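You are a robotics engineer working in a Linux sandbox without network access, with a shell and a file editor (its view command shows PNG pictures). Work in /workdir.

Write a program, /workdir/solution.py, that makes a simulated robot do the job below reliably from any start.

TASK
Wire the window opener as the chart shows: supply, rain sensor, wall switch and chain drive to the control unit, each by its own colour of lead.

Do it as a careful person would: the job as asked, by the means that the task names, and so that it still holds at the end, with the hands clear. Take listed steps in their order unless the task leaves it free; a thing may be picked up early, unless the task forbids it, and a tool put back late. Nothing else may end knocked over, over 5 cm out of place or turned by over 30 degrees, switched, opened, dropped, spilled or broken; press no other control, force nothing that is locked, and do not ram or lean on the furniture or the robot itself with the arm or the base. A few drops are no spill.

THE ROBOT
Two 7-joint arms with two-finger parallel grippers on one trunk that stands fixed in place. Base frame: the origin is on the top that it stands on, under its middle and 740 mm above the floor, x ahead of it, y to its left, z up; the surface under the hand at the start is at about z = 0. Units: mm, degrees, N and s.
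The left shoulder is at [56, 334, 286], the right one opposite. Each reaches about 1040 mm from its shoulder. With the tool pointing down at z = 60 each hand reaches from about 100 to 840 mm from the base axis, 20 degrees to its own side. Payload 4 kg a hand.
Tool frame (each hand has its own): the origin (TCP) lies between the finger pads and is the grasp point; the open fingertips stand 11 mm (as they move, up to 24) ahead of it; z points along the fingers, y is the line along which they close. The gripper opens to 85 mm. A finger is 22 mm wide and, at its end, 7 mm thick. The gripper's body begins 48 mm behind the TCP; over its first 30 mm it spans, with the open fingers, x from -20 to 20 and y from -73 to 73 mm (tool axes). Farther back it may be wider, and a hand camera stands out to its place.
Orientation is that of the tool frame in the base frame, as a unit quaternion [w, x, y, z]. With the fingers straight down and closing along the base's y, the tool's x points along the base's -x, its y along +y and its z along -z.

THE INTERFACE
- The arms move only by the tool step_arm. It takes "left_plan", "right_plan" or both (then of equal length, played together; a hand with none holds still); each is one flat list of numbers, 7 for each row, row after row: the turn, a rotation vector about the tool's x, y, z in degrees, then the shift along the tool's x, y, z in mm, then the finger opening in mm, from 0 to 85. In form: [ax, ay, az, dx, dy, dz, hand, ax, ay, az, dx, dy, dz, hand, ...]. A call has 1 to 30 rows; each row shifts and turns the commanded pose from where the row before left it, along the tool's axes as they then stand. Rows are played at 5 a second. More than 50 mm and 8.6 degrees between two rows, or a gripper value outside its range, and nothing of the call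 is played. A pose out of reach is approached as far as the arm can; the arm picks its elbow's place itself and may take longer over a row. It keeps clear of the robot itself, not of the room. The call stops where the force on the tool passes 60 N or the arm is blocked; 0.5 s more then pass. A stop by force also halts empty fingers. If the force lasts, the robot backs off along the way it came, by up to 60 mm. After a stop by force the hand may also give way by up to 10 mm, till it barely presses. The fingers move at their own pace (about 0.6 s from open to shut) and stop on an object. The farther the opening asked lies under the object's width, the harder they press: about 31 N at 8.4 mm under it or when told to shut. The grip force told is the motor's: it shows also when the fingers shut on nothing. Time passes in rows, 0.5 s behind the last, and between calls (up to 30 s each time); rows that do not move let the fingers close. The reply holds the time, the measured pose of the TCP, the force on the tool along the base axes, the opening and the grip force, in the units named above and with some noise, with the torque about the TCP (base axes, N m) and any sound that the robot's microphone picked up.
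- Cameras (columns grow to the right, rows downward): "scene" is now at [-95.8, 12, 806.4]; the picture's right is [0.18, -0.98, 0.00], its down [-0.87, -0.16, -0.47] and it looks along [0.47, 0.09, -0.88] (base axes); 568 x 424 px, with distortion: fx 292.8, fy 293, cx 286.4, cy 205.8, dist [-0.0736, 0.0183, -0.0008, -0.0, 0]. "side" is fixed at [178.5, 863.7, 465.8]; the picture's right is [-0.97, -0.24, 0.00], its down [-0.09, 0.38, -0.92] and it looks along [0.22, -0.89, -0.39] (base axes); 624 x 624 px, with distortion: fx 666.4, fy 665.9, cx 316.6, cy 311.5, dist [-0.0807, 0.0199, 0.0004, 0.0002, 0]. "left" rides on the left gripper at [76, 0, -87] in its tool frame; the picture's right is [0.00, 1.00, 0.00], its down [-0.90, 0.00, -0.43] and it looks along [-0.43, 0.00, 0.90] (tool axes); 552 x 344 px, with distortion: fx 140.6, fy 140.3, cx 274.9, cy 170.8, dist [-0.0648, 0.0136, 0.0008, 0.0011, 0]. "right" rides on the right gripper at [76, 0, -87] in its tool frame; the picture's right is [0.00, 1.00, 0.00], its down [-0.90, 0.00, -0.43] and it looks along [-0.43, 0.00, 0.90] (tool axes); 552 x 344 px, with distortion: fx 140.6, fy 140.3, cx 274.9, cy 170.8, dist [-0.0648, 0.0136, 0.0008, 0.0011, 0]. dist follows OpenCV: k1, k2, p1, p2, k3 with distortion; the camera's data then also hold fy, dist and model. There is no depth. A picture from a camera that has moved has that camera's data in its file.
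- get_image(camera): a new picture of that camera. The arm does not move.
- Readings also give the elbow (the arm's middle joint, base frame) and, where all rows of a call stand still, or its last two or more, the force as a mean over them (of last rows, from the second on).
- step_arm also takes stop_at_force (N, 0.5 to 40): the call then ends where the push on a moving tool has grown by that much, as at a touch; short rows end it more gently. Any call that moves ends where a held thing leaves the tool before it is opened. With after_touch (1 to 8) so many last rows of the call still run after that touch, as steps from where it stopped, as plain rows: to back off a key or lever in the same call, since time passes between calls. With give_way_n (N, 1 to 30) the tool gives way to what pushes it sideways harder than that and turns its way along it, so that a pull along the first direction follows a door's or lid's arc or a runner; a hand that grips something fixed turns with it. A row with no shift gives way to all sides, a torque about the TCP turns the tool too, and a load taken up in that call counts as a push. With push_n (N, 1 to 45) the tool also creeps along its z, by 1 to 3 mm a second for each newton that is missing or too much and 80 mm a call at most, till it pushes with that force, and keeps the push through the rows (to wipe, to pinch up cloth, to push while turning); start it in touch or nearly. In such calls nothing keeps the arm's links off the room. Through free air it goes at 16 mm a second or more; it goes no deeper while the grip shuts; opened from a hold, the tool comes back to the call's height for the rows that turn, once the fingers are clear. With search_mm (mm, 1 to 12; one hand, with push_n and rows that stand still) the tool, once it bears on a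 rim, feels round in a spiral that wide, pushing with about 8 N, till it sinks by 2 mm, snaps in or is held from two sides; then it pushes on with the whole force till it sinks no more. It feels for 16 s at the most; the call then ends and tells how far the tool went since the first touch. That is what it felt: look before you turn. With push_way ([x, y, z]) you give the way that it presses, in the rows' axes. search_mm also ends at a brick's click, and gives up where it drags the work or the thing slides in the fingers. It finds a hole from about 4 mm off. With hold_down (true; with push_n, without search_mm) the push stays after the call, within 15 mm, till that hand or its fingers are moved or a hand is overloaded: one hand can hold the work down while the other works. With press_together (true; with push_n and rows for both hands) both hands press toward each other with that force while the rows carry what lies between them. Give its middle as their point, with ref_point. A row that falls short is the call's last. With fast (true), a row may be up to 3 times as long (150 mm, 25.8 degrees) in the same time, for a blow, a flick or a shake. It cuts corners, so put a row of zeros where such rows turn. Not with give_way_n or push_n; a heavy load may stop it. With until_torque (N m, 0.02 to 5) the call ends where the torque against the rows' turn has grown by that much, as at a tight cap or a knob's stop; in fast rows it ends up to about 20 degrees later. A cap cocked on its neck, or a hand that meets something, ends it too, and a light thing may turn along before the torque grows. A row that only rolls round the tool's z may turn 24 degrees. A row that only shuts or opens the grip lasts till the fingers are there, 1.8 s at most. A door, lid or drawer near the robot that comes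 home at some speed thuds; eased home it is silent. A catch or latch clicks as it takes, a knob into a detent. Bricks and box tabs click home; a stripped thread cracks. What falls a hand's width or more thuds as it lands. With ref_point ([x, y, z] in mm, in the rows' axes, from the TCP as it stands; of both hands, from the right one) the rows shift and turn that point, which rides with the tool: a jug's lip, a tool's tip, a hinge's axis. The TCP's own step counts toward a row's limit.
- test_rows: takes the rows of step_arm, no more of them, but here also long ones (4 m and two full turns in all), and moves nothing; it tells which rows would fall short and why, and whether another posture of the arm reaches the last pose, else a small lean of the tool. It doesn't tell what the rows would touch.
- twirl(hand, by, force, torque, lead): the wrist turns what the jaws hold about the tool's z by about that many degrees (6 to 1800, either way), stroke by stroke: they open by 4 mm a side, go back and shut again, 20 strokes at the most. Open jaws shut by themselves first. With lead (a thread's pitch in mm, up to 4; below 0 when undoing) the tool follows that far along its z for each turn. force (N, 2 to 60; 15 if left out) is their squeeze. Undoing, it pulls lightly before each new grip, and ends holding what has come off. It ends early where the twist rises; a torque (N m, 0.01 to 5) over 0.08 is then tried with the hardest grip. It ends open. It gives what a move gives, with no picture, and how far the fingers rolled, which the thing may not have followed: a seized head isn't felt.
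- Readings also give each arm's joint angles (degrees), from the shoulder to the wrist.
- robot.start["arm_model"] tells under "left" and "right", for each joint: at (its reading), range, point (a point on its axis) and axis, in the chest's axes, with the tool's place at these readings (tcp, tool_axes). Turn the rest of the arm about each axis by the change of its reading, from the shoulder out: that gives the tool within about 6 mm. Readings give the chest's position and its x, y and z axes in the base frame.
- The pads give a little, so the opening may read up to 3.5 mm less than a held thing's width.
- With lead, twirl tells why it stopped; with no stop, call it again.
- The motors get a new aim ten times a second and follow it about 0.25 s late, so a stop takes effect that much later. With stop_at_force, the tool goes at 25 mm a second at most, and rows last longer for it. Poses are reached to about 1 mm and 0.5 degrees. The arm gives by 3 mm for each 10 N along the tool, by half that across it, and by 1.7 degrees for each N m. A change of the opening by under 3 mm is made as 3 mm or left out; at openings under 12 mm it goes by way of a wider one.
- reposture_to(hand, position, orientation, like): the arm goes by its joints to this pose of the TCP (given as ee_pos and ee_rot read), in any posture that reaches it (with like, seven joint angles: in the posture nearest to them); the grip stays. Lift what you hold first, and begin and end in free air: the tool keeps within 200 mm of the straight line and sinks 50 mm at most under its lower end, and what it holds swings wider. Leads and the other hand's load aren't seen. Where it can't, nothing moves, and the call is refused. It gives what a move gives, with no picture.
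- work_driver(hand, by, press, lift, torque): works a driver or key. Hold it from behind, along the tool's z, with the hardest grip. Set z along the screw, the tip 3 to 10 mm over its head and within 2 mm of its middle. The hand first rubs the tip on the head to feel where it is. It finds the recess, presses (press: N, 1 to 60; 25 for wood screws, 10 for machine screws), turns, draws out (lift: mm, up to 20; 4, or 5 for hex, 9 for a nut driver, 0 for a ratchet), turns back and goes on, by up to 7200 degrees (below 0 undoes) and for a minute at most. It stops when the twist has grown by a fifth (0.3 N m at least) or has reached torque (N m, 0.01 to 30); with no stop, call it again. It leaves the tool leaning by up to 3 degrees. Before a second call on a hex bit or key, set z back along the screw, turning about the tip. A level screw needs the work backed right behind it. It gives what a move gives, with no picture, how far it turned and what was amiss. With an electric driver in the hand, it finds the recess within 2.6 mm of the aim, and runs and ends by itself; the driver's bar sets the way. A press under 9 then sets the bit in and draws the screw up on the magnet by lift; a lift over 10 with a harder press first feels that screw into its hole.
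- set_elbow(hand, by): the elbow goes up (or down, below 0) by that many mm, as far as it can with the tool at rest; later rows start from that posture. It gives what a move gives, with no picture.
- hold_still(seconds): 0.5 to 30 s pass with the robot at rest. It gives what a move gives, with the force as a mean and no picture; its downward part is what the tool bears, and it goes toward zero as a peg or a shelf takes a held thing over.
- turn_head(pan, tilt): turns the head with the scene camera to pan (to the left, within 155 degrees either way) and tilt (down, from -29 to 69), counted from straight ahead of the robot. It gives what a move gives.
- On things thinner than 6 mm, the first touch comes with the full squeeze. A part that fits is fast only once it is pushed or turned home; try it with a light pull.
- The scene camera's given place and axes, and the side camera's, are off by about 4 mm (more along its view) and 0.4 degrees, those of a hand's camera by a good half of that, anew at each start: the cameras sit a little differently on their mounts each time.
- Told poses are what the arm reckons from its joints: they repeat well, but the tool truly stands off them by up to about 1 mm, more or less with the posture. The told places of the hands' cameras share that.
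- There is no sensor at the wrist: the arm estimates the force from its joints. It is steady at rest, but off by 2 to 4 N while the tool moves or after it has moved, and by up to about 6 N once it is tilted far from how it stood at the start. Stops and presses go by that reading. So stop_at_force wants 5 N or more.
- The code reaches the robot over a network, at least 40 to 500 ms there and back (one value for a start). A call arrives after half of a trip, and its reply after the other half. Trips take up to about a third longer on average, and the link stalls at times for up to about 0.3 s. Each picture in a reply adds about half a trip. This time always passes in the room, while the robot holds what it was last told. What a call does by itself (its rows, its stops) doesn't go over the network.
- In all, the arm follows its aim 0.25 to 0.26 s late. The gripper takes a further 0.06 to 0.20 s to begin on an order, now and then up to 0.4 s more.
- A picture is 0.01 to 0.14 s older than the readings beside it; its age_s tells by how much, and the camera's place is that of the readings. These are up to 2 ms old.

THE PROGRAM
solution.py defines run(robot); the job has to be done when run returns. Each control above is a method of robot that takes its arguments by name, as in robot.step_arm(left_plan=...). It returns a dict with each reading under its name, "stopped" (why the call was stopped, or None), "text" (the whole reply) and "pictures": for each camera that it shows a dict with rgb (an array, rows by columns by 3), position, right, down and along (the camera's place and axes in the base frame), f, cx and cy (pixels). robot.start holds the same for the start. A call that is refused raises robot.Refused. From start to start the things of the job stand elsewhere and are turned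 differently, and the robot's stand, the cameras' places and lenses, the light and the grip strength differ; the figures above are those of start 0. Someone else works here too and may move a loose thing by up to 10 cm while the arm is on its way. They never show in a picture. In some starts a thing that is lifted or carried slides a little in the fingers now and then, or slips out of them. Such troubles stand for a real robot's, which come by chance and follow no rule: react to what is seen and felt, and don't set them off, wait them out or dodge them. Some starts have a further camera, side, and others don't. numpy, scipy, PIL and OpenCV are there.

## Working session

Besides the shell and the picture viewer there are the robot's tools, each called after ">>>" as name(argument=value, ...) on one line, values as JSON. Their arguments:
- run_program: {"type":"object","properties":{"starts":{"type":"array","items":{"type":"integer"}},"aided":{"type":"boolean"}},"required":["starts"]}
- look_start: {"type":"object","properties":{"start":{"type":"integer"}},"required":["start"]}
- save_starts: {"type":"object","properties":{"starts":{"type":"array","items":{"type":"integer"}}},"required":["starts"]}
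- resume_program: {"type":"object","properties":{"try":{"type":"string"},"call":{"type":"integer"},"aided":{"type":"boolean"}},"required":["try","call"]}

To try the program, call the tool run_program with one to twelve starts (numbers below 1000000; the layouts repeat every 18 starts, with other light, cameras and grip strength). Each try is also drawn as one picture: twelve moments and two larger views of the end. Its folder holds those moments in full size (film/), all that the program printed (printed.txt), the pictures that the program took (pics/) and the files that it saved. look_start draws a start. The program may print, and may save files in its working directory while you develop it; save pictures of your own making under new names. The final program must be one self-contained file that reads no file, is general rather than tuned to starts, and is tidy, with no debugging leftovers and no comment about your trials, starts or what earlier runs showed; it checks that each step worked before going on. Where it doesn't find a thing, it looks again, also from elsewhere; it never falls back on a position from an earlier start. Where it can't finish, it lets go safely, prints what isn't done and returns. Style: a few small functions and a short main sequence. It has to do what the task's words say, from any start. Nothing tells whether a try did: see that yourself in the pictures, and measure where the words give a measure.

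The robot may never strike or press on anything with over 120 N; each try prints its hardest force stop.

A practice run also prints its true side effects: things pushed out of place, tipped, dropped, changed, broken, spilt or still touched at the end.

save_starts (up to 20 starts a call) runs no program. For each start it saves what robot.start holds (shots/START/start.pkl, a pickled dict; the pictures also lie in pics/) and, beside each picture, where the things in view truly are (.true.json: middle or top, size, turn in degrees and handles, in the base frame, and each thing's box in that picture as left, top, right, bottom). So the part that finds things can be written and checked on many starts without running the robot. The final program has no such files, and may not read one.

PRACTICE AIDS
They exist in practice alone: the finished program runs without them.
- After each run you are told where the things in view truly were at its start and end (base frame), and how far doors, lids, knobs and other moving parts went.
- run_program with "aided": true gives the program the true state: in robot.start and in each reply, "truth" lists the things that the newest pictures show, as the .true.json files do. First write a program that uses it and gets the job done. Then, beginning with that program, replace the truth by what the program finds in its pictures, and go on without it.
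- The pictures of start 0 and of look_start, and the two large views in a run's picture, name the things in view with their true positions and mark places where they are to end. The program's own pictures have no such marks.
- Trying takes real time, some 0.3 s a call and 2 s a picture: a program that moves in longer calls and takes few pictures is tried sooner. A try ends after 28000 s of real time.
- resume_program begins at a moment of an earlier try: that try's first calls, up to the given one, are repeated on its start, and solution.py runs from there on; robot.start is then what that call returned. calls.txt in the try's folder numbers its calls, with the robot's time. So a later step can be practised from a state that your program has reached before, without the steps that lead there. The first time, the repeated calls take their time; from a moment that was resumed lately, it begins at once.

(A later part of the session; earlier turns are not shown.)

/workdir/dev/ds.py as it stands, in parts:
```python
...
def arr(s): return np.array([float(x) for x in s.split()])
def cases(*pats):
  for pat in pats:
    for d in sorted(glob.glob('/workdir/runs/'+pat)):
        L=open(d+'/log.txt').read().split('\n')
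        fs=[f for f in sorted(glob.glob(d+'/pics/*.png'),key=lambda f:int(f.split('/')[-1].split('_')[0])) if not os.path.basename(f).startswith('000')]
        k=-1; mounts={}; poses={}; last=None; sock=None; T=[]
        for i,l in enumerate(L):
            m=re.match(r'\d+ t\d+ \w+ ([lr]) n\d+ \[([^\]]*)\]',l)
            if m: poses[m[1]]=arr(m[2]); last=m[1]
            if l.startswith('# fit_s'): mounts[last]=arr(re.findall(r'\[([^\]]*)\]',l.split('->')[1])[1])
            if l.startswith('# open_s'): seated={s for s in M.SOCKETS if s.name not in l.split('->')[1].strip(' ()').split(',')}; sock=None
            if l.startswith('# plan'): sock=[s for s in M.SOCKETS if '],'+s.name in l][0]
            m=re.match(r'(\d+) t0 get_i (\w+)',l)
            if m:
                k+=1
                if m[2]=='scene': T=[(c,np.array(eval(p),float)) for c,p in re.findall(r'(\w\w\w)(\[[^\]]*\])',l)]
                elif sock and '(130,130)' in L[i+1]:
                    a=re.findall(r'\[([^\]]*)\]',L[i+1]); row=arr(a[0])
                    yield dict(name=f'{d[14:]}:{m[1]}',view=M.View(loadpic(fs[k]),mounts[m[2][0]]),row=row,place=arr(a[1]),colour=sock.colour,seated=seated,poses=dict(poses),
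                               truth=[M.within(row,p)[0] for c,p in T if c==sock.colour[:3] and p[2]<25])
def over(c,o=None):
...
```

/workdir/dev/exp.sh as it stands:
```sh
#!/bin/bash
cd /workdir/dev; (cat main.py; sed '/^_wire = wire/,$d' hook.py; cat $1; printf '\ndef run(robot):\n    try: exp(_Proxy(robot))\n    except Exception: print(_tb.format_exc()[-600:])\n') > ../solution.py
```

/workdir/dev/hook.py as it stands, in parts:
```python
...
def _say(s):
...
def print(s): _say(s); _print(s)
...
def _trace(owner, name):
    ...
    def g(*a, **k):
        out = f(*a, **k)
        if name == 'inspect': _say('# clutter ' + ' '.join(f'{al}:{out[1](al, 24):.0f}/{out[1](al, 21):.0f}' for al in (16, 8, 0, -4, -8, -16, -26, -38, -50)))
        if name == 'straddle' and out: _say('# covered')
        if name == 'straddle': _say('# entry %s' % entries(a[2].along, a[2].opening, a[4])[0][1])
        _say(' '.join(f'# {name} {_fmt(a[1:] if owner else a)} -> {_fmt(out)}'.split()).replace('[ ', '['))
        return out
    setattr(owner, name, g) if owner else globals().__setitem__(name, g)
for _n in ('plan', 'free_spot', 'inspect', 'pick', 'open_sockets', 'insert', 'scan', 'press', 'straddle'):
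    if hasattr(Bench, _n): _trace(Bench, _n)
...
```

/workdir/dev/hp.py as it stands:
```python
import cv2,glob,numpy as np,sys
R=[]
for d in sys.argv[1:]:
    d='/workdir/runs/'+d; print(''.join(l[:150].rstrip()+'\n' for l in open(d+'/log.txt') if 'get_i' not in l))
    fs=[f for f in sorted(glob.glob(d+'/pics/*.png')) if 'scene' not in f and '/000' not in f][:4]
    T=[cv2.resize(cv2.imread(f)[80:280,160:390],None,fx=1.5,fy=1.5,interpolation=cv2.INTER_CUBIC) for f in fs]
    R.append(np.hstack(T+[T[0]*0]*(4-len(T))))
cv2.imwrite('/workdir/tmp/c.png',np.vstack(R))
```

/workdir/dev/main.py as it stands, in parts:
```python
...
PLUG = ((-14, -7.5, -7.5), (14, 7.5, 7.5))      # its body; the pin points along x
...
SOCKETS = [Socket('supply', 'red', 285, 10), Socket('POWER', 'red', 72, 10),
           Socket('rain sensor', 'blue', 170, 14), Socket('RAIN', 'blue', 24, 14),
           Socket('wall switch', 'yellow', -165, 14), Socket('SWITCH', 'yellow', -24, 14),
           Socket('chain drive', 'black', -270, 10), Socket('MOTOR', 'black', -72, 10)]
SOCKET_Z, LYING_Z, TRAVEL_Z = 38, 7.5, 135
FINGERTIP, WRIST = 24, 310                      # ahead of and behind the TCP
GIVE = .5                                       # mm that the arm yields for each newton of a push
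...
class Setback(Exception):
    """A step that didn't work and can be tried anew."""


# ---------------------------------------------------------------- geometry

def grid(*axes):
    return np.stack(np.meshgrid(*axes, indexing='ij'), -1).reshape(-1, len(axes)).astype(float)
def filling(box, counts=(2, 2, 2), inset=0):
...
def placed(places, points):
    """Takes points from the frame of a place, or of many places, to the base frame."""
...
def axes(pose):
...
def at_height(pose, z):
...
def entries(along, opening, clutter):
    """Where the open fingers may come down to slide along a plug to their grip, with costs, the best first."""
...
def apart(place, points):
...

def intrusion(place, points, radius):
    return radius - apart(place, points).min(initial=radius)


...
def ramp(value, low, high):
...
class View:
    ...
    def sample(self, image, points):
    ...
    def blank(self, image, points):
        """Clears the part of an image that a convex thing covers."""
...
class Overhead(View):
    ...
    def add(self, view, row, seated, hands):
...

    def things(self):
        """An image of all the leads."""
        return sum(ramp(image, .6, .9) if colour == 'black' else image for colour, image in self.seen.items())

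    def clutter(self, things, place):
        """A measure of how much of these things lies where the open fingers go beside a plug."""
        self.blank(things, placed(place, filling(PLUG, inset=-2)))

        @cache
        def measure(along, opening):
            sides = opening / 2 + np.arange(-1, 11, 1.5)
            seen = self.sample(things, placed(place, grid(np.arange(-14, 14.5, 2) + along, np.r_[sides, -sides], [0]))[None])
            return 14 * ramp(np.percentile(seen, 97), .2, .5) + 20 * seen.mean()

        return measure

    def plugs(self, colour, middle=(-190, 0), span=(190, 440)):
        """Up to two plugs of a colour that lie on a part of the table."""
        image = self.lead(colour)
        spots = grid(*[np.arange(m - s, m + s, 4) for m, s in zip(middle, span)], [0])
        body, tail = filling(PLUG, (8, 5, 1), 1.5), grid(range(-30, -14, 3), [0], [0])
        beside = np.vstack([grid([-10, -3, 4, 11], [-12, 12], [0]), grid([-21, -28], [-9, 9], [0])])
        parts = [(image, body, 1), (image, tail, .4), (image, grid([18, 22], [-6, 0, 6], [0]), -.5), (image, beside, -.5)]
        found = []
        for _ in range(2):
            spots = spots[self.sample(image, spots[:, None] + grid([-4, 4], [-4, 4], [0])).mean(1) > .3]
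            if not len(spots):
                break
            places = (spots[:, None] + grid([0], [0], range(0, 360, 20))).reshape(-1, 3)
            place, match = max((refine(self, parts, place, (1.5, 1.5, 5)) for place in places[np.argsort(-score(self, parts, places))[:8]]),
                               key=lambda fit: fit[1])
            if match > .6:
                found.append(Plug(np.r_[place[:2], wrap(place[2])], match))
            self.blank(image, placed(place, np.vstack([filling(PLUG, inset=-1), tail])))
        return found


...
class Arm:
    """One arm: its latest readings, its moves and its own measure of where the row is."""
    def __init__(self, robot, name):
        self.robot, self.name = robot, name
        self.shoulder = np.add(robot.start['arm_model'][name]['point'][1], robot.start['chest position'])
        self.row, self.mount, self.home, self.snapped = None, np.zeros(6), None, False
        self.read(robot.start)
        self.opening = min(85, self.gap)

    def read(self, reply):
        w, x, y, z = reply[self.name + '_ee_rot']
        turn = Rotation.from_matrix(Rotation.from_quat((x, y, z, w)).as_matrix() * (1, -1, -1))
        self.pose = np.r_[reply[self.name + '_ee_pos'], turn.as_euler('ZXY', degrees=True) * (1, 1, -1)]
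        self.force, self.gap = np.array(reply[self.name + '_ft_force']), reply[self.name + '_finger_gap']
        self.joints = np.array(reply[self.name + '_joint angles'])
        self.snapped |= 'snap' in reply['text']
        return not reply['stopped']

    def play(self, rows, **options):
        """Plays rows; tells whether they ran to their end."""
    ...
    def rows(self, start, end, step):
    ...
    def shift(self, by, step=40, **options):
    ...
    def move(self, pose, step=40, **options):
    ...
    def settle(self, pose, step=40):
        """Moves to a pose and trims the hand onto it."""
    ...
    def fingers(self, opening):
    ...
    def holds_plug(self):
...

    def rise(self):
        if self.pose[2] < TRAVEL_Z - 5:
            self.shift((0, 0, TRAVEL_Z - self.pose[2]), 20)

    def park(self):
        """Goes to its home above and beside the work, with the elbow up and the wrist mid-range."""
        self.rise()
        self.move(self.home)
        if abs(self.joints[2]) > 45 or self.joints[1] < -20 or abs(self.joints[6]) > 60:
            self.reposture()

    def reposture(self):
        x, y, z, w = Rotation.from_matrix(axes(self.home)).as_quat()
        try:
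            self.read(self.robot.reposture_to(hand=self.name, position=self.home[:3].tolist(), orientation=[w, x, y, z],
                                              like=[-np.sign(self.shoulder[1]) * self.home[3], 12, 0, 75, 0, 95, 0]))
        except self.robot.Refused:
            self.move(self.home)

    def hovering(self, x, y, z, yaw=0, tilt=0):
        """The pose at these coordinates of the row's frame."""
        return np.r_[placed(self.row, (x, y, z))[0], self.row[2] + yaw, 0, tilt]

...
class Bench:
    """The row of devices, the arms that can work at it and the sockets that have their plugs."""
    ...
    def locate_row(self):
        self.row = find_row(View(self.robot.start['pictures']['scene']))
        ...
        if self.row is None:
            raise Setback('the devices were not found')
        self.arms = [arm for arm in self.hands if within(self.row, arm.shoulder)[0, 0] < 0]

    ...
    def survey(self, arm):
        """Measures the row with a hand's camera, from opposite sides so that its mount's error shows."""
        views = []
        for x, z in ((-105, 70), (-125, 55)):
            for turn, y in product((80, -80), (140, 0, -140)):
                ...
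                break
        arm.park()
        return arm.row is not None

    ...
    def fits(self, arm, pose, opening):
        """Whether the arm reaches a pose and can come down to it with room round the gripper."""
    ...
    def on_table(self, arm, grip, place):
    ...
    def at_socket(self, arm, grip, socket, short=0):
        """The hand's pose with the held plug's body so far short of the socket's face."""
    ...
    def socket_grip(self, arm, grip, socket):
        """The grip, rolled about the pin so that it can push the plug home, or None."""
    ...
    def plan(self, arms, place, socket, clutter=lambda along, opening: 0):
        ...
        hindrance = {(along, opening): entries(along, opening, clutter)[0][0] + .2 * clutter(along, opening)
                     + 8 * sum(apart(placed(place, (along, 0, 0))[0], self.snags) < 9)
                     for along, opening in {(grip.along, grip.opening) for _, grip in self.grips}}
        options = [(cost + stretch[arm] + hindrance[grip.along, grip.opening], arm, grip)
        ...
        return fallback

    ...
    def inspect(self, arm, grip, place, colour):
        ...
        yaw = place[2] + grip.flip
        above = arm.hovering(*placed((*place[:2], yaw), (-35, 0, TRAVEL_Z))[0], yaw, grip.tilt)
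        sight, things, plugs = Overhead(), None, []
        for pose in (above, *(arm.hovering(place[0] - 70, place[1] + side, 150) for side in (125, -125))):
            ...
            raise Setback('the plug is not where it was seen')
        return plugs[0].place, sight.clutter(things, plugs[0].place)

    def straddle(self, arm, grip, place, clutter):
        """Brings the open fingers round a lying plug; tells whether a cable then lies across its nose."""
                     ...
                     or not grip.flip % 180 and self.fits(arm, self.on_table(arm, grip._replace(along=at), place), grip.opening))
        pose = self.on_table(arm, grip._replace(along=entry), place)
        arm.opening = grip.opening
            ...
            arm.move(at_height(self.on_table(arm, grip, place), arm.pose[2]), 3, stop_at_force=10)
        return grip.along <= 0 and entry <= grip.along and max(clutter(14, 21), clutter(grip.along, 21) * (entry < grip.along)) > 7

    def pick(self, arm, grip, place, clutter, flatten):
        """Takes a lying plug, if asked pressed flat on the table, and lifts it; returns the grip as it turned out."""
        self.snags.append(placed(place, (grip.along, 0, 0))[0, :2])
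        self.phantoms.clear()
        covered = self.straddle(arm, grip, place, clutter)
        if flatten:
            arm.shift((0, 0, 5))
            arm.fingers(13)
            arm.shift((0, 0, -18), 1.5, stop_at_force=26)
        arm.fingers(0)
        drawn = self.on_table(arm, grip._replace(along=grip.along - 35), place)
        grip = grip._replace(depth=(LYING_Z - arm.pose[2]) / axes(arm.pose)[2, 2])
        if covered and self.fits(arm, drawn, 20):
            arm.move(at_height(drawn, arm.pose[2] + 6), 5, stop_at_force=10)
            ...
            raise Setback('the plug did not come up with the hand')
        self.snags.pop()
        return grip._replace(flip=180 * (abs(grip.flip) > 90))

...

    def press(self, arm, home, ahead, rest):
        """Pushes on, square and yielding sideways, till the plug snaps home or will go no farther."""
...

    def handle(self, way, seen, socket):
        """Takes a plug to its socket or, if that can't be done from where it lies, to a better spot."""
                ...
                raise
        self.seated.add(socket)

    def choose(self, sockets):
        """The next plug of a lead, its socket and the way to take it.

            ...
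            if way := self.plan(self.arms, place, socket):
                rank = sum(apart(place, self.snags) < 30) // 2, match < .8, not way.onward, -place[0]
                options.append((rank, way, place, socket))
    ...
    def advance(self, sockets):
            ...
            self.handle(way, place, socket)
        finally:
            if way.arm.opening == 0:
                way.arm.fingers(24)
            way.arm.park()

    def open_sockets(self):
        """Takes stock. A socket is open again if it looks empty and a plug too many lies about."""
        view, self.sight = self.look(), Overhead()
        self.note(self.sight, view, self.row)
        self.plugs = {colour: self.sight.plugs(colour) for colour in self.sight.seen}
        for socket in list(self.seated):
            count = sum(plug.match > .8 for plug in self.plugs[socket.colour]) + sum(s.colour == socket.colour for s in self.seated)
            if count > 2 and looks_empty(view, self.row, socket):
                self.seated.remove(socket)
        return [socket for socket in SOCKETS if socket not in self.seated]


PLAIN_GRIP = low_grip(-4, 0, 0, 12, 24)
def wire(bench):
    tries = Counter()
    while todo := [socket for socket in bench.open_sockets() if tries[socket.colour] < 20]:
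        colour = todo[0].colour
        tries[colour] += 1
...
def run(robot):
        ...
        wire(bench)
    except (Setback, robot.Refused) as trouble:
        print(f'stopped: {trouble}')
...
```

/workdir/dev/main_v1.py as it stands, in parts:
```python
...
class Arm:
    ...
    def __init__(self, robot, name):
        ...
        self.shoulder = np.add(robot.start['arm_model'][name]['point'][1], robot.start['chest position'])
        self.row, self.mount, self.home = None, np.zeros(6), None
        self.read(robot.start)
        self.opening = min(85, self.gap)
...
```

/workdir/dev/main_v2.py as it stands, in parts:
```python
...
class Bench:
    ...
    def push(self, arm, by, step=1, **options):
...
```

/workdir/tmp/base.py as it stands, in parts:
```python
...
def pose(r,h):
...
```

```bash
cd /workdir/dev; python3 hp.py 016_start15 017_start10
```

```text
1 t414 step_ r n7 [389.1 86.4 60.1 -0.9 0.7 15.1] F[0 -2 1] g24.1 stop_at_force
True
3 t417 step_ r n5 [387.8 87.7 96.9 -0.6 0.5 14.6] F[-2 2 -7] g24.4 stop_at_force
True
5 t419 step_ r n6 [388.3 86.6 136.7 -0.8 0.4 14.5] F[-2 2 -6] g24.1 stop_at_force
True
7 t424 step_ r n8 [387.5 86.8 199.8 -0.9 0.7 14.9] F[2 -1 0] g23.5 stop_at_force
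True

1 t318 step_ r n7 [373. 38.2 59.1 -0.4 0.1 33.4] F[0 0 0] g24.0 stop_at_force
True
3 t320 step_ r n5 [373.2 39.1 87.8 -0.2 -0.2 33. ] F[1 1 -3] g24.0 stop_at_force stopped in row 5 (right): force
False
5 t322 step_ r n6 [372.3 39. 98.3 -0.1 0. 33. ] F[2 2 -5] g24.0 stop_at_force stopped in row 4 (right): force
False
7 t324 step_ r n8 [372.4 38.8 102.9 -0. 0. 32.8] F[1 2 -6] g24.0 stop_at_force stopped in row 3 (right): force
False
```

View /workdir/tmp/c.png

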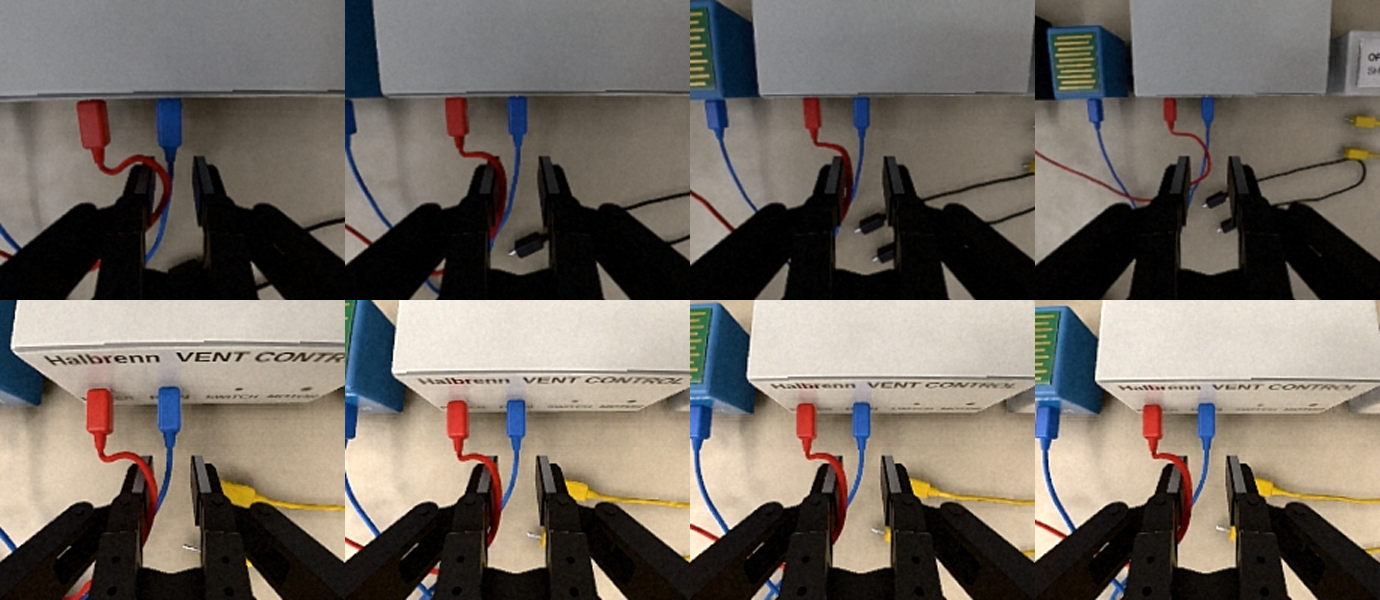

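```bash
cd /workdir/dev; cat > e1.py <<'EOF'
def exp(robot):
    a = Arm(robot, 'right')
    a.opening = 24
    a.shift((-36, 0, 0), 6, stop_at_force=10)
    a.shift((0, 0, 80), 8, stop_at_force=8)
    robot.get_image(camera='right')
    for k, opening in enumerate((55, 85, 85)):
        a.shift((0, 0, -10), 8, stop_at_force=8)
        a.fingers(opening)
        robot.get_image(camera='right')
        if a.shift((0, 0, 190 - a.pose[2]), 8, stop_at_force=8): break
    robot.get_image(camera='right')
EOF
./exp.sh e1.py
```

```text
(no output)
```

>>> resume_program(try="014_start10", call=160)

```text
start 10: the program ran to its end; ended at 328 s after 8 calls; force stops 0; side effects: none; picture: runs/018_start10/film.png
truly, at the start (base frame, mm): red lead middle [139.0, 119.0, 3.0]; red plug middle [166.0, -11.0, 8.0], turned -60.0 degrees; red plug middle [210.0, 7.0, 8.0], turned 100.0 degrees; blue lead middle [384.0, 229.0, 3.0]; blue plug middle [341.0, 101.0, 8.0], turned -81.0 degrees; blue plug middle [388.0, 94.0, 8.0], turned -108.0 degrees; yellow lead middle [324.0, -133.0, 3.0]; yellow plug middle [320.0, 4.0, 8.0], turned -98.0 degrees; yellow plug middle [366.0, -8.0, 8.0], turned 82.0 degrees; black lead middle [274.0, -275.0, 3.0]; black plug middle [229.0, -150.0, 8.0], turned -101.0 degrees; black plug middle [277.0, -142.0, 8.0], turned -77.0 degrees
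truly, at the end (base frame, mm): red lead middle [334.0, 160.0, 33.0]; red plug middle [424.0, 86.0, 39.0], turned 0.0 degrees; red plug middle [425.0, 300.0, 38.0], turned -91.0 degrees; blue lead middle [309.0, 113.0, 19.0]; blue plug middle [427.0, 185.0, 38.0], turned -121.0 degrees; blue plug middle [427.0, 39.0, 38.0], turned 137.0 degrees; yellow lead middle [324.0, -133.0, 3.0]; yellow plug middle [320.0, 4.0, 8.0], turned -98.0 degrees; yellow plug middle [366.0, -8.0, 8.0], turned 82.0 degrees; black lead middle [274.0, -275.0, 3.0]; black plug middle [229.0, -150.0, 8.0], turned -101.0 degrees; black plug middle [277.0, -142.0, 8.0], turned -77.0 degrees
```

```bash
cd /workdir/dev; python3 hp.py 018_start10
```

```text
1 t318 step_ r n7 [373.2 38.2 59.3 -0.4 0.1 33.4] F[1 0 -1] g24.0 stop_at_force
2 t320 step_ r n11 [372.3 39.1 81.8 -0.1 -0.1 33. ] F[1 0 -2] g24.0 stop_at_force stopped in row 5 (right): force
4 t321 step_ r n2 [373.6 38.4 71.8 -0.3 0.3 33. ] F[1 -1 -1] g24.0 stop_at_force
5 t322 step_ r n2 [373.4 38.3 71.6 -0.3 0.3 33. ] F[1 -1 -1] g54.8
7 t328 step_ r n15 [373.1 37.8 189.7 -0.2 0.4 33. ] F[1 -2 0] g54.8 stop_at_force
```

View /workdir/tmp/c.png

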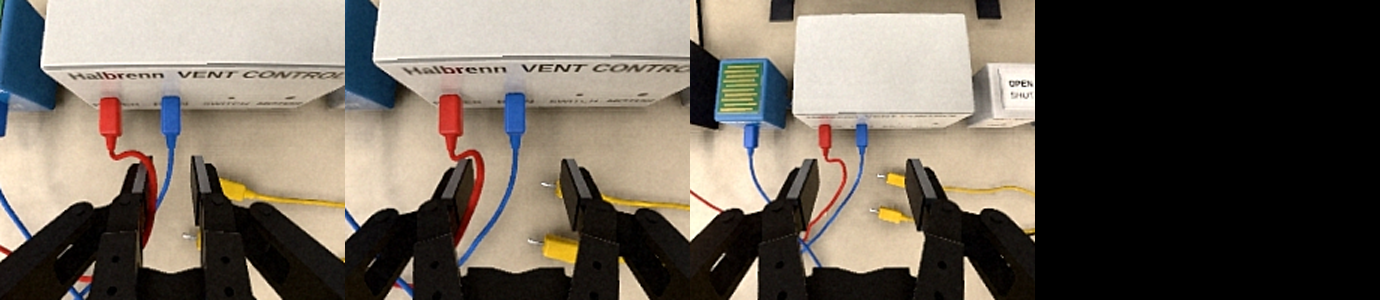

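```bash
cd /workdir/dev; sed -i "s/elif sock and '(130,130)' in L\[i+1\]:/elif sock and '(60,60)' in L[i+1] and '# plan' in L[i-3]:/; s/a=re.findall(r'\\\\\[(\[^\\\\\]\]\*)\\\\\]',L\[i+1\]); row=arr(a\[0\])/a=[0]+re.findall(r'\\\\[([^\\\\]]*)\\\\]',L[i+1]); row=rows[m[2][0]]/" ds.py; python3 - <<'EOF'
s=open('/workdir/dev/ds.py').read()
s=s.replace("k=-1; mounts={};","k=-1; rows={}; mounts={};",1)
s=s.replace("            if l.startswith('# open_s'): seated=","            if l.startswith('# fit_s'): rows[last]=arr(re.findall(r'\\[([^\\]]*)\\]',l.split('->')[1])[0])\n            if l.startswith('# open_s'): seated=",1)
open('/workdir/dev/ds.py','w').write(s)
EOF
grep -n "60,60" -A1 ds.py | cut -c1-170; cat > t18.py <<'EOF'
from ds import *
np.set_printoptions(precision=2,suppress=True,linewidth=200)
top=[];sh=[]
for c in cases('014_*'):
    o=over(c); ps=o.plugs(c['colour'],c['place'],(30,30))
    if not ps: continue
    p=ps[0].place
    if c['colour']=='black': top.append(np.median(o.sample(o.seen['black'],M.placed(p,M.grid(range(-10,11,2),range(-4,5,2),[0]))[None])))
    elif c['colour']=='blue': sh.append(np.percentile(o.sample(o.seen['black'],M.placed(p,M.grid(range(-30,31,2),[-21,-18,-15,-12,12,15,18,21],[0]))[None]),95))
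print(np.sort(top)); print(np.sort(sh))
EOF
python3 t18.py
```

```text
23:                elif sock and '(60,60)' in L[i+1] and '# plan' in L[i-3]:
24-                    a=[0]+re.findall(r'\[([^\]]*)\]',L[i+1]); row=rows[m[2][0]]
[0.58 0.68 0.76 0.86 0.86 0.96 0.99 0.99 1.   1.   1.   1.   1.   1.   1.   1.   1.   1.   1.   1.   1.   1.   1.   1.  ]
[0.   0.   0.   0.   0.   0.   0.   0.   0.   0.   0.   0.   0.01 0.01 0.02 0.03 0.06 0.07 0.09 0.11 0.16 0.16 0.16 0.37 0.42 0.51 0.62]
```

```bash
cd /workdir/runs; sed -n '/^127 t/,/^143 t/p' 014_start0/log.txt | cut -c1-150 | grep -v "^# pl\|^# open\|^# insp\|^# stra\|^# pick"; sed -n '/^133 t/,/^146 t/p' 014_start14/log.txt | cut -c1-150 | grep  "^133\|^14[0-6]\|plugs (blue"; cd ../dev; python3 t17.py 014_start0:130:-67,49 014_start14:136:-55,53
```

```text
127 t0 get_i scene red[423, 137, 38] red[425, 350, 38] blu[376, 113, 8] blu[426, 90, 38] yel[334, 60, 8] yel[375, 85, 8] bla[176, -41, 8] bla[223, -46
128 t249 step_ l n12 [342.3 119.2 136.8 -13.2 -0.1 11.8] F[0 2 0] g23.9
129 t251 step_ l n1 [342.3 118. 135.2 -13.2 -0.1 11.8] F[0 3 1] g23.9
130 t0 get_i left
# clutter 16:16/16 8:17/17 0:17/17 -4:17/17 -8:17/17 -16:16/17 -26:15/15 -38:0/5 -50:0/0
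131 t252 step_ l n1 [332.9 121.1 120.7 -9.4 -0.3 11.8] F[0 3 1] g23.9
132 t253 step_ l n1 [333.1 120.7 121.1 -9.4 -0.3 11.9] F[0 3 1] g23.9
133 t254 step_ l n1 [333.3 121.2 120. -9.4 0.4 12.1] F[-1 4 1] g23.9
134 t254 step_ l n1 [333.5 121.2 120.2 -9.4 0.3 12.2] F[-1 4 1] g23.9
135 t256 step_ l n4 [333.5 120.5 66.3 -9.6 -0.3 11.7] F[-2 1 1] g23.9
136 t256 step_ l n1 [333.5 120.6 66.1 -9.5 -0.3 11.8] F[-1 1 1] g23.9
137 t261 step_ l n20 [333.4 120.8 27.6 -9.6 0.2 11.9] F[0 1 1] g23.9 stop_at_force
138 t264 step_ l n11 [365.4 116. 27.1 -9.2 0.3 12.1] F[-4 2 -1] g23.6 stop_at_force
# covered
# entry 36
139 t265 step_ l n2 [365.9 115. 27.3 -9.3 0.2 12.2] F[-2 1 0] g15.2 in[14.8 -0.1 22.9]
140 t268 step_ l n8 [330. 121.2 33.6 -9.3 0.2 11.9] F[0 0 -2] g15.2 in[14.8 0.1 23.1] stop_at_force
141 t270 step_ l n7 [330.7 121.1 89.3 -9.2 0. 11.9] F[0 1 -2] g15.2 in[15. -0. 23.9] stop_at_force
142 t275 step_ l n11 [366.1 191.5 83.7 -4.1 -0.9 12.4] F[0 -6 -3] g15.2 in[15.2 -0.3 23.5] stop_at_force stopped in row 9 (left): force
# free_spot (left,G(-4,0,r0,t12,o24,d20.3),[-62.5 45.9 -13.1],[-110 170 0],rain sensor) -> [351.8 190. 27.3 -0.1 0. 12. ]
143 t276 step_ l n2 [352.1 190.5 68.5 0.2 -0.1 12.1] F[0 -3 -1] g15.2 in[15.4 -0.5 23.2] stop_at_force
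133 t0 get_i scene red[425, 87, 38] red[425, 300, 38] blu[386, 68, 8] blu[426, 39, 38] yel[361, -142, 8] yel[408, -151, 8] bla[225, -27, 8] bla[273, -
# plugs (blue) -> ([-52.4 52.8 1.8] q1.12)
# plugs (blue,[-52.4 52.8 1.8],(60,60)) -> ([-55. 53.1 -5.6] q1.26)
140 t308 step_ l n1 [376.8 68.9 66.8 -5.7 -0.1 12. ] F[-1 0 0] g23.9
141 t313 step_ l n21 [377. 68.9 26.8 -5.6 0. 12.1] F[-1 1 2] g23.9 stop_at_force
142 t315 step_ l n2 [376.6 69.1 26.4 -5.6 0. 12.1] F[-1 1 3] g15.2 in[16.2 0.1 22.3]
143 t318 step_ l n7 [376.5 69.1 81.6 -5.6 0. 12.2] F[0 1 -1] g15.2 in[16.2 0.1 22.5] stop_at_force
144 t323 step_ l n10 [377.5 185.2 81.3 0.3 -0.1 12. ] F[0 0 -1] g15.2 in[16.2 0.3 22.2] stop_at_force
145 t324 step_ l n3 [378.5 185.3 56.4 -0.2 0.4 11.9] F[0 0 0] g15.2 in[16.3 0.3 22.2]
146 t325 step_ l n2 [396.5 184.8 57.2 0.1 -0.2 11.7] F[-4 0 -1] g15.2 in[16.2 -0.2 23. ]
```

View /workdir/tmp/c.png

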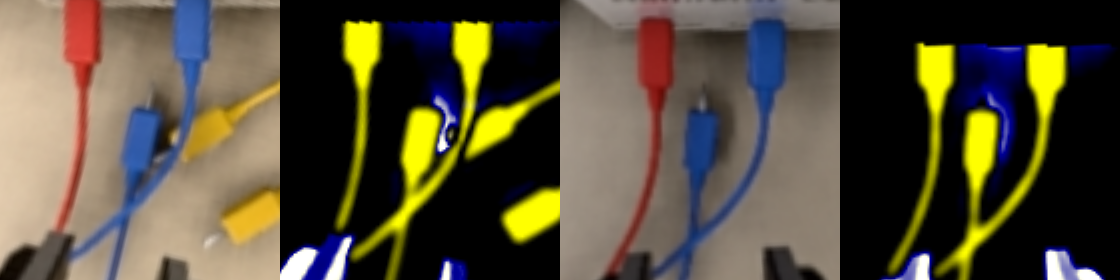

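```bash
cd /workdir/runs; for d in 01[234]_*; do grep -A2 "search_mm" $d/log.txt | awk -v d=$d '/search_mm/{sub(/.*search_mm,push_way/,"");s=$0; getline; t=$0; getline; print d, substr(s,1,260)}' ; done | sed -E 's/the (left|right) tool went since the first touch//; s/stopped in row 5 \((left|right)\)//' | cut -c1-230; sed -n '/^146 t/,/^151 t/p' 014_start14/log.txt | cut -c1-110; cd ../dev; grep -n "def held" -A22 main_v*.py | head -40
```

```text
012_start15  : [0.7, 1.8, 1.4]
012_start15  : [0.1, 6.6, 1.0]
012_start15  : [0.1, 6.6, 0.8]
012_start15  : [0.1, 5.9, 1.3]
012_start15  : [0.0, -1.7, 6.2]
012_start15  : [0.0, -1.0, 5.8]
012_start15  : [0.1, 6.4, 0.6]
012_start15  : [0.1, 6.4, 0.8]
012_start15  : [0.1, -0.4, 6.0]
012_start15  : [0.1, 6.4, 1.5]
012_start15  : [0.1, 6.3, 1.0]
012_start15  : [0.1, 6.3, 0.4]
012_start15  : [0.1, 6.5, 1.1]
012_start15  : [0.1, 6.2, 1.2]
012_start15  : [0.0, -1.1, 6.3]
012_start15  : [3.9, 0.7, -7.2]
012_start9  : [4.2, 0.9, 0.7]
012_start9  : [6.4, 0.2, 0.9] / heard: snap / : it sank and bears again, or is held from two sides
013_start10  : [0.8, 6.3, 1.3]
013_start10  : [2.6, 4.1, 4.2] / stops so far: 1
013_start10  : [0.8, 1.1, 1.9] / stops so far: 1 / : it sank and bears again, or is held from two sides
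013_start10  : [1.3, 0.8, 1.6] / stops so far: 1 / : it sank and bears again, or is held from two sides
013_start10  : [8.0, 0.0, 1.1] / stops so far: 1 / : it sank and bears again, or is held from two sides
013_start13  : [4.7, -3.6, 0.8] / : it sank and bears again, or is held from two sides
013_start14  : [9.6, 0.1, -6.8] / : it sank and bears again, or is held from two sides
013_start9  : [6.7, -0.3, 1.5] / : it sank and bears again, or is held from two sides
014_start0  : [8.7, 1.8, 0.0] / : it sank and bears again, or is held from two sides
014_start14  : [1.8, 0.3, 0.2]
014_start14  : [1.7, 0.6, 2.4] / : it sank and bears again, or is held from two sides
014_start4  : [4.0, -1.6, 1.7] / : it sank and bears again, or is held from two sides
014_start5  : [-1.2, 5.1, 3.3] / : it sank and bears again, or is held from two sides
014_start5  : [-1.0, 3.5, 2.6] / : it sank and bears again, or is held from two sides
014_start6  : [3.4, 1.1, 1.3] / : it sank and bears again, or is held from two sides
014_start9  : [7.6, 0.2, 0.8] / : it sank and bears again, or is held from two sides
146 t325 step_ l n2 [396.5 184.8 57.2 0.1 -0.2 11.7] F[-4 0 -1] g15.2 in[16.2 -0.2 23. ]
147 t326 step_ l n1 [396.5 184.8 57.2 0.1 -0.2 11.7] F[-4 0 -1] g15.2 in[16.2 -0.2 23. ]
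148 t327 step_ l n1 [397. 184.8 56.9 -0.1 -0.2 11.8] F[-7 -2 1] g15.2 in[15.7 -0.3 22.6]
149 t328 step_ l n1 [397. 184.8 56.9 -0.1 -0.2 11.8] F[-7 -1 1] g15.2 in[15.7 -0.3 22.6]
150 t329 step_ l n1 [400. 184.8 56.7 0. 0.2 11.9] F[-6 -2 2] g15.2 in[15.7 -0.1 22.4]
151 t330 step_ l n1 [400. 184.8 56.7 0. 0.2 12. ] F[-5 -2 0] g15.2 in[15.7 -0.1 22.5]
```

```bash
cd /workdir/dev; cp main.py main_v6.py; python3 - <<'EOF'
s=open('main.py').read()
def sub(old,new,count=1):
    global s
    assert s.count(old)>=1,old
    s=s.replace(old,new,count)
def between(a,b,new):
    global s
    i=s.index(a); j=s.index(b,i); s=s[:i]+new+s[j:]
sub("SOCKET_Z, LYING_Z, TRAVEL_Z = 38, 7.5, 135","SOCKET_Z, LYING_Z, TRAVEL_Z, CLEAR_Z = 38, 7.5, 135, 250")
sub('''tried anew."""
''','''tried anew."""


class Halt(Exception):
    """Something that ends the job."""
''')
sub("raise Setback('the devices were not found')","raise Halt('the devices were not found')")
sub("except (Setback, robot.Refused) as trouble","except (Halt, robot.Refused) as trouble")
between('    def things(self):','    def clutter(','''    def things(self):
        """An image of all the leads. Shadows are dark too, so of the black one only what is very dark or broad counts."""
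        *coloured, dark = self.seen.values()
        return sum(coloured) + np.maximum(ramp(dark, .6, .9), ramp(cv2.morphologyEx(dark, cv2.MORPH_OPEN, np.ones((9, 9))), .4, .55))

''')
between('    def clutter(','    def plugs(self','''    def clutter(self, things, place, snags):
        """A measure of what is in the way of the open fingers beside a plug: these things and earlier snags."""
        self.blank(things, placed(place, filling(PLUG, inset=-2)))

        @cache
        def measure(along, opening):
            sides = opening / 2 + np.arange(-1, 11, 1.5)
            seen = self.sample(things, placed(place, grid(np.arange(-14, 14.5, 2) + along, np.r_[sides, -sides], [0]))[None])
            return 14 * ramp(np.percentile(seen, 97), .2, .5) + 20 * seen.mean() + 2 * snagged(place, along, snags)

        return measure

''')
sub('''def intrusion(''','''def snagged(place, along, snags):
    return sum(apart(placed(place, (along, 0, 0))[0], snags) < 9)


def intrusion(''')
sub("self.row, self.mount, self.home, self.snapped = None, np.zeros(6), None, False","self.row, self.mount, self.home = None, np.zeros(6), None\n        self.snapped = self.popped = False")
sub("""        self.snapped |= 'snap' in reply['text']
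""","""        self.snapped |= 'snap' in reply['text']
        self.popped |= 'pop' in reply['text']
        self.sank = 'it sank' in reply['text']
""")
between("    def rise(self):","        if abs(self.joints[2])",'''    def rise(self):
        """Lifts the empty hand clear. If a lead catches on a finger, the hand gives it slack, opens wider and tries anew."""
        for force, aside in zip((8, 8, 8, 10, 14, 20, 28), (0, 0, 25, -50, 50, -50, 25)):
            if self.pose[2] > CLEAR_Z or self.shift((0, 0, CLEAR_Z - self.pose[2]), 8, stop_at_force=force):
                return
            self.shift(self.way((-16, aside, -10)), 6, stop_at_force=10)
            self.fingers(min(85, self.opening + 32))
        raise Halt('a lead is caught on the hand')

    def park(self):
        """Lets go and goes to its home above and beside the work, with the elbow up and the wrist mid-range."""
        if self.opening == 0:
            self.fingers(24)
        self.rise()
        self.opening = 30
        self.move(self.home)
''')
sub('''    def hovering(self''','''    def way(self, vector):
        """Takes a direction from the row's frame to the base frame."""
        return placed((0, 0, self.row[2]), vector)[0]

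    def hovering(self''')
sub('''        views = []
        for x, z in''','''        views, arm.row = [], self.row
        for x, z in''')
sub('''        arm.park()
        return arm.row is not None''','''        arm.park()
        return holes >= 10''')
sub('''                     + 8 * sum(apart(placed(place, (along, 0, 0))[0], self.snags) < 9)
''','''                     + 4 * snagged(place, along, self.snags)
''')
sub("yaw, grip.tilt)\n        sight, things","yaw, np.clip(grip.tilt, -12, 12))\n        sight, things")
sub("sight.clutter(things, plugs[0].place)","sight.clutter(things, plugs[0].place, list(self.snags))")
between("    def straddle(","        pose = self.on_table(arm, grip._replace(along=entry)",'''    def straddle(self, arm, grip, place, entry):
        """Brings the open fingers down at the entry and from there along a lying plug to the grip."""
''')
between("        return grip.along <= 0 and entry <= grip.along","        if flatten:",'''
    def pick(self, arm, grip, place, clutter, flatten):
        """Takes a lying plug, if asked pressed flat on the table, and lifts it; returns the grip as it turned out.

        A plug that has a cable across its nose is drawn back from under it first.
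        """
        entry = next(at for _, at in entries(grip.along, grip.opening, clutter) if at == grip.along
                     or not grip.flip % 180 and self.fits(arm, self.on_table(arm, grip._replace(along=at), place), grip.opening))
        covered = entry <= grip.along <= 0 and max(clutter(14, 21), clutter(grip.along, 21) * (entry < grip.along)) > 7
        self.snags += list(placed(place, grid([entry, grip.along], [0], [0]))[:, :2])
        self.phantoms.clear()
        self.straddle(arm, grip, place, entry)
''')
sub("        self.snags.pop()\n        return grip._replace","        del self.snags[-2:]\n        return grip._replace")
sub("rank = sum(apart(place, self.snags) < 30) // 2,","rank = sum(apart(place, self.snags) < 30) // 4,")
between("    def press(self","    def handle(",'''    def press(self, arm, home, rest):
        """Pushes on, square and yielding sideways, till the plug snaps home or will go no farther; returns the push."""
        ahead = arm.way((1, 0, 0))
        for _ in range(14):
            load = (rest - arm.force) @ ahead
            if arm.snapped or arm.gap < 1.5 or load > 46 or (arm.pose - home)[:3] @ ahead > 4:
                break
            sideways = np.clip(.15 * (arm.force - rest + load * ahead), -1, 1)
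            arm.move(np.r_[arm.pose[:3] + 4 * ahead + sideways, home[3:]], 1)
        arm.shift(-GIVE * max(load, 0) * ahead, 3)
        return load

    def press_from_behind(self, arm, grip, socket):
        """Takes a plug that sticks in its socket behind its shoulder and presses it home; returns the push."""
        grip = grip._replace(along=-25)
        arm.fingers(22)
        arm.move(self.at_socket(arm, grip, socket, 8), 5, stop_at_force=10)
        arm.fingers(0)
        return self.press(arm, self.at_socket(arm, grip, socket), arm.force)

    def insert(self, arm, grip, socket):
        """Carries the held plug to its socket and pushes it in till it snaps home."""
        ready, home = self.at_socket(arm, grip, socket, socket.pin + 5), self.at_socket(arm, grip, socket)
        before = self.at_socket(arm, grip, socket, socket.pin + 25)
        if not (arm.move(at_height(before, before[2] + 25), 12, stop_at_force=15) and arm.move(before, 10) and arm.holds_plug()):
            raise Setback('the plug slipped or its lead caught')
        ahead, rest = arm.way((1, 0, 0)), arm.force
        arm.settle(ready, 10)
        arm.shift((socket.pin + 8) * ahead, 1, stop_at_force=12)
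        if not arm.snapped and (home - arm.pose)[:3] @ ahead > socket.pin / 2 + 3:
            arm.play([[0] * 6 + [0]] * 5, push_n=14, search_mm=6, push_way=(ahead @ axes(arm.pose)).tolist())
        if arm.snapped or arm.sank or (home - arm.pose)[:3] @ ahead < socket.pin - 1:
            self.press(arm, home, rest)
            if not arm.snapped and (home - arm.pose)[:3] @ ahead < 3:
                self.press_from_behind(arm, grip, socket)
        if not arm.snapped:
            arm.shift(-(socket.pin + 20) * ahead, 3)
            raise Setback('the plug did not snap in')

    def release(self, arm):
        """Lets go of a seated plug and backs away along its cable."""
        arm.fingers(24)
        arm.shift(arm.way((-36, 0, 0)), 6, stop_at_force=10)

''')
sub('''                raise
        self.seated.add(socket)
''','''                raise
        self.seated.add(socket)
        self.release(arm)
''')
between("        finally:\n            if way.arm.opening","    def open_sockets",'''        finally:
            way.arm.park()

    def recheck(self, socket):
        """Presses a seated plug once more; the socket is open again if nothing there bears the push."""
        self.seated.remove(socket)
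        for arm in self.arms:
            if grip := self.socket_grip(arm, PLAIN_GRIP, socket):
                arm.snapped = False
                arm.move(at_height(self.at_socket(arm, grip, socket, 29), TRAVEL_Z))
                if self.press_from_behind(arm, grip, socket) > 30 or arm.snapped:
                    self.seated.add(socket)
                self.release(arm)
                return arm.park()

''')
sub('''        """Takes stock. A socket is open again if it looks empty and a plug too many lies about."""
''','''        """Takes stock. All plugs are pressed anew if one was heard to pop out.

        A socket is also open again if it looks empty and a plug too many lies about.
        """
        if any(arm.popped for arm in self.arms):
            for socket in list(self.seated):
                self.recheck(socket)
            for arm in self.arms:
                arm.popped = False
''')
sub("tries[socket.colour] < 20]:\n        colour = todo[0].colour","tries[socket.colour] < 24]:\n        colour = min(todo, key=lambda socket: tries[socket.colour] // 12).colour")
open('main.py','w').write(s)
h=open('hook.py').read()
h=h.replace("        if name == 'straddle' and out: _say('# covered')\n","").replace("_say('# entry %s' % entries(a[2].along, a[2].opening, a[4])[0][1])","_say('# entry %s' % a[4])").replace("'straddle'):","'straddle', 'recheck'):")
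open('hook.py','w').write(h)
EOF
python3 t17.py 014_start5:179:-199,-70 014_start0:130:-67,49; cat > e1.py <<'EOF'
def exp(robot):
    b = Bench(robot); b.row = np.array([440., 15, 0])
    for arm in b.hands:
        arm.row = np.array([439.7, 15.2, 0]); arm.home = arm.pose.copy(); arm.opening = 30
    b.seated = set(SOCKETS)
    arm = b.hands[1]
    for s, by in ((SOCKETS[5], 5), (SOCKETS[7], 30)):
        b.seated.remove(s); g = b.socket_grip(arm, PLAIN_GRIP, s); b.seated.add(s)
        arm.opening = 24
        arm.move(at_height(b.at_socket(arm, g, s), TRAVEL_Z)); arm.settle(b.at_socket(arm, g, s), 8); arm.fingers(0)
        for _ in range(25):
            arm.shift((-3, 0, 0), 1)
            if arm.popped: break
        arm.move(b.at_socket(arm, g, s, by), 3); arm.popped = False
        arm.park()
    arm.popped = True
    wire(b)
    print(str(len(b.seated)))
EOF
./exp.sh e1.py
```

```text
(no output)
```

View /workdir/tmp/c.png

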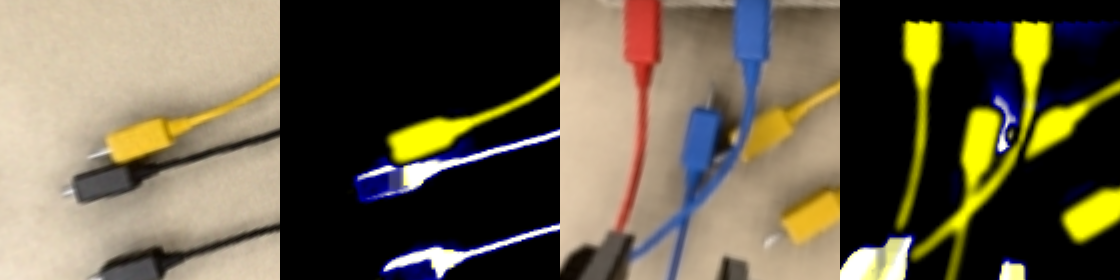

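```bash
cd /workdir/dev; python3 - <<'EOF'
s=open('main.py').read()
def between(a,b,new):
    global s
    i=s.index(a); j=s.index(b,i); s=s[:i]+new+s[j:]
between('    def things(self):','    def clutter(','''    def things(self):
        """An image of all the leads. Shadows are dark too, so of the black one only its darkest parts and its plugs count."""
        free = 1 - ramp(self.seen['black'], .6, .9)
        for plug in self.plugs('black'):
            if plug.match > .85:
                self.blank(free, placed(plug.place, filling(PLUG)))
        return 1 - free + self.seen['red'] + self.seen['blue'] + self.seen['yellow']

''')
open('main.py','w').write(s)
EOF
cat > t19.py <<'EOF'
from ds import *
import time
for c in cases('014_start5'):
    if c['name'].endswith(':179'):
        o=over(c); t=time.time(); th=o.things(); print(time.time()-t,o.plugs('black'))
        p=o.plugs('yellow',c['place'],(60,60))[0].place; cl=o.clutter(th,p,[])
        print({a:round(float(cl(a,24))) for a in range(-52,45,8)}, M.entries(-4,24,cl)[:3])
EOF
python3 t19.py; ./exp.sh e1.py
```

```text
0.043523311614990234 [Plug(place=array([-219.39 ,  -54.305,  105.65 ]), match=np.float32(1.0116256)), Plug(place=array([-262.32 ,  -68.125,  105.   ]), match=np.float32(1.0008307))]
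{-52: 16, -44: 16, -36: 16, -28: 16, -20: 17, -12: 18, -4: 19, 4: 21, 12: 23, 20: 24, 28: 22, 36: 19, 44: 17} [(np.float32(18.692837), -20), (np.float32(18.928652), -28), (np.float32(19.074324), -12)]
```

>>> resume_program(try="014_start12", call=245, aided=true)

```text
start 12: the program ran to its end; ended at 1518 s after 621 calls; force stops 0; side effects: none; picture: runs/019_start12/film.png
truly, at the start (base frame, mm): red lead middle [240.0, 154.0, 3.0]; red plug middle [196.0, 29.0, 8.0], turned -102.0 degrees; red plug middle [243.0, 21.0, 8.0], turned -97.0 degrees; blue lead middle [363.0, 180.0, 3.0]; blue plug middle [319.0, 52.0, 8.0], turned -81.0 degrees; blue plug middle [366.0, 44.0, 8.0], turned -108.0 degrees; yellow lead middle [359.0, -211.0, 3.0]; yellow plug middle [305.0, -87.0, 8.0], turned -77.0 degrees; yellow plug middle [352.0, -76.0, 8.0], turned -72.0 degrees; black lead middle [239.0, -201.0, 3.0]; black plug middle [196.0, -76.0, 8.0], turned -102.0 degrees; black plug middle [243.0, -68.0, 8.0], turned -78.0 degrees
truly, at the end (base frame, mm): red lead middle [308.0, 199.0, 17.0]; red plug middle [425.0, 87.0, 38.0], turned 144.0 degrees; red plug middle [425.0, 300.0, 38.0], turned -92.0 degrees; blue lead middle [301.0, 114.0, 17.0]; blue plug middle [427.0, 39.0, 38.0], turned 90.0 degrees; blue plug middle [427.0, 185.0, 38.0], turned 162.0 degrees; yellow lead middle [318.0, -97.0, 15.0]; yellow plug middle [427.0, -150.0, 38.0], turned 37.0 degrees; yellow plug middle [427.0, -9.0, 38.0], turned -20.0 degrees; black lead middle [289.0, -174.0, 13.0]; black plug middle [392.0, -51.0, 9.0], turned -156.0 degrees; black plug middle [425.0, -255.0, 38.0], turned 5.0 degrees
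yellow lead: no loose plug was found within reach
yellow lead: no loose plug was found within reach
yellow lead: no loose plug was found within reach
yellow lead: no loose plug was found within reach
yellow lead: no loose plug was found within reach
yellow lead: no loose plug was found within reach
yellow lead: no loose plug was found within reach
ead(self.robot.step_arm(**{self.name + '_plan': np.ravel(rows[i:i + 30]).tolist()}, **options))
               for i in range(0, len(rows), 30))
  File "solution.py", line 391, in <genexpr>
    return all(self.read(self.robot.step_arm(**{self.name + '_plan': np.ravel(rows[i:i + 30]).tolist()}, **options))
                         ~~~~~~~~~~~~~~~~~~~^^^^^^^^^^^^^^^^^^^^^^^^^^^^^^^^^^^^^^^^^^^^^^^^^^^^^^^^^^^^^^^^^^^^^^^
  File "solution.py", line 869, in g
    if _st['n'] > 620: raise SystemError('practice cap')
                       ^^^^^^^^^^^^^^^^^^^^^^^^^^^^^^^^^
SystemError: practice cap
```

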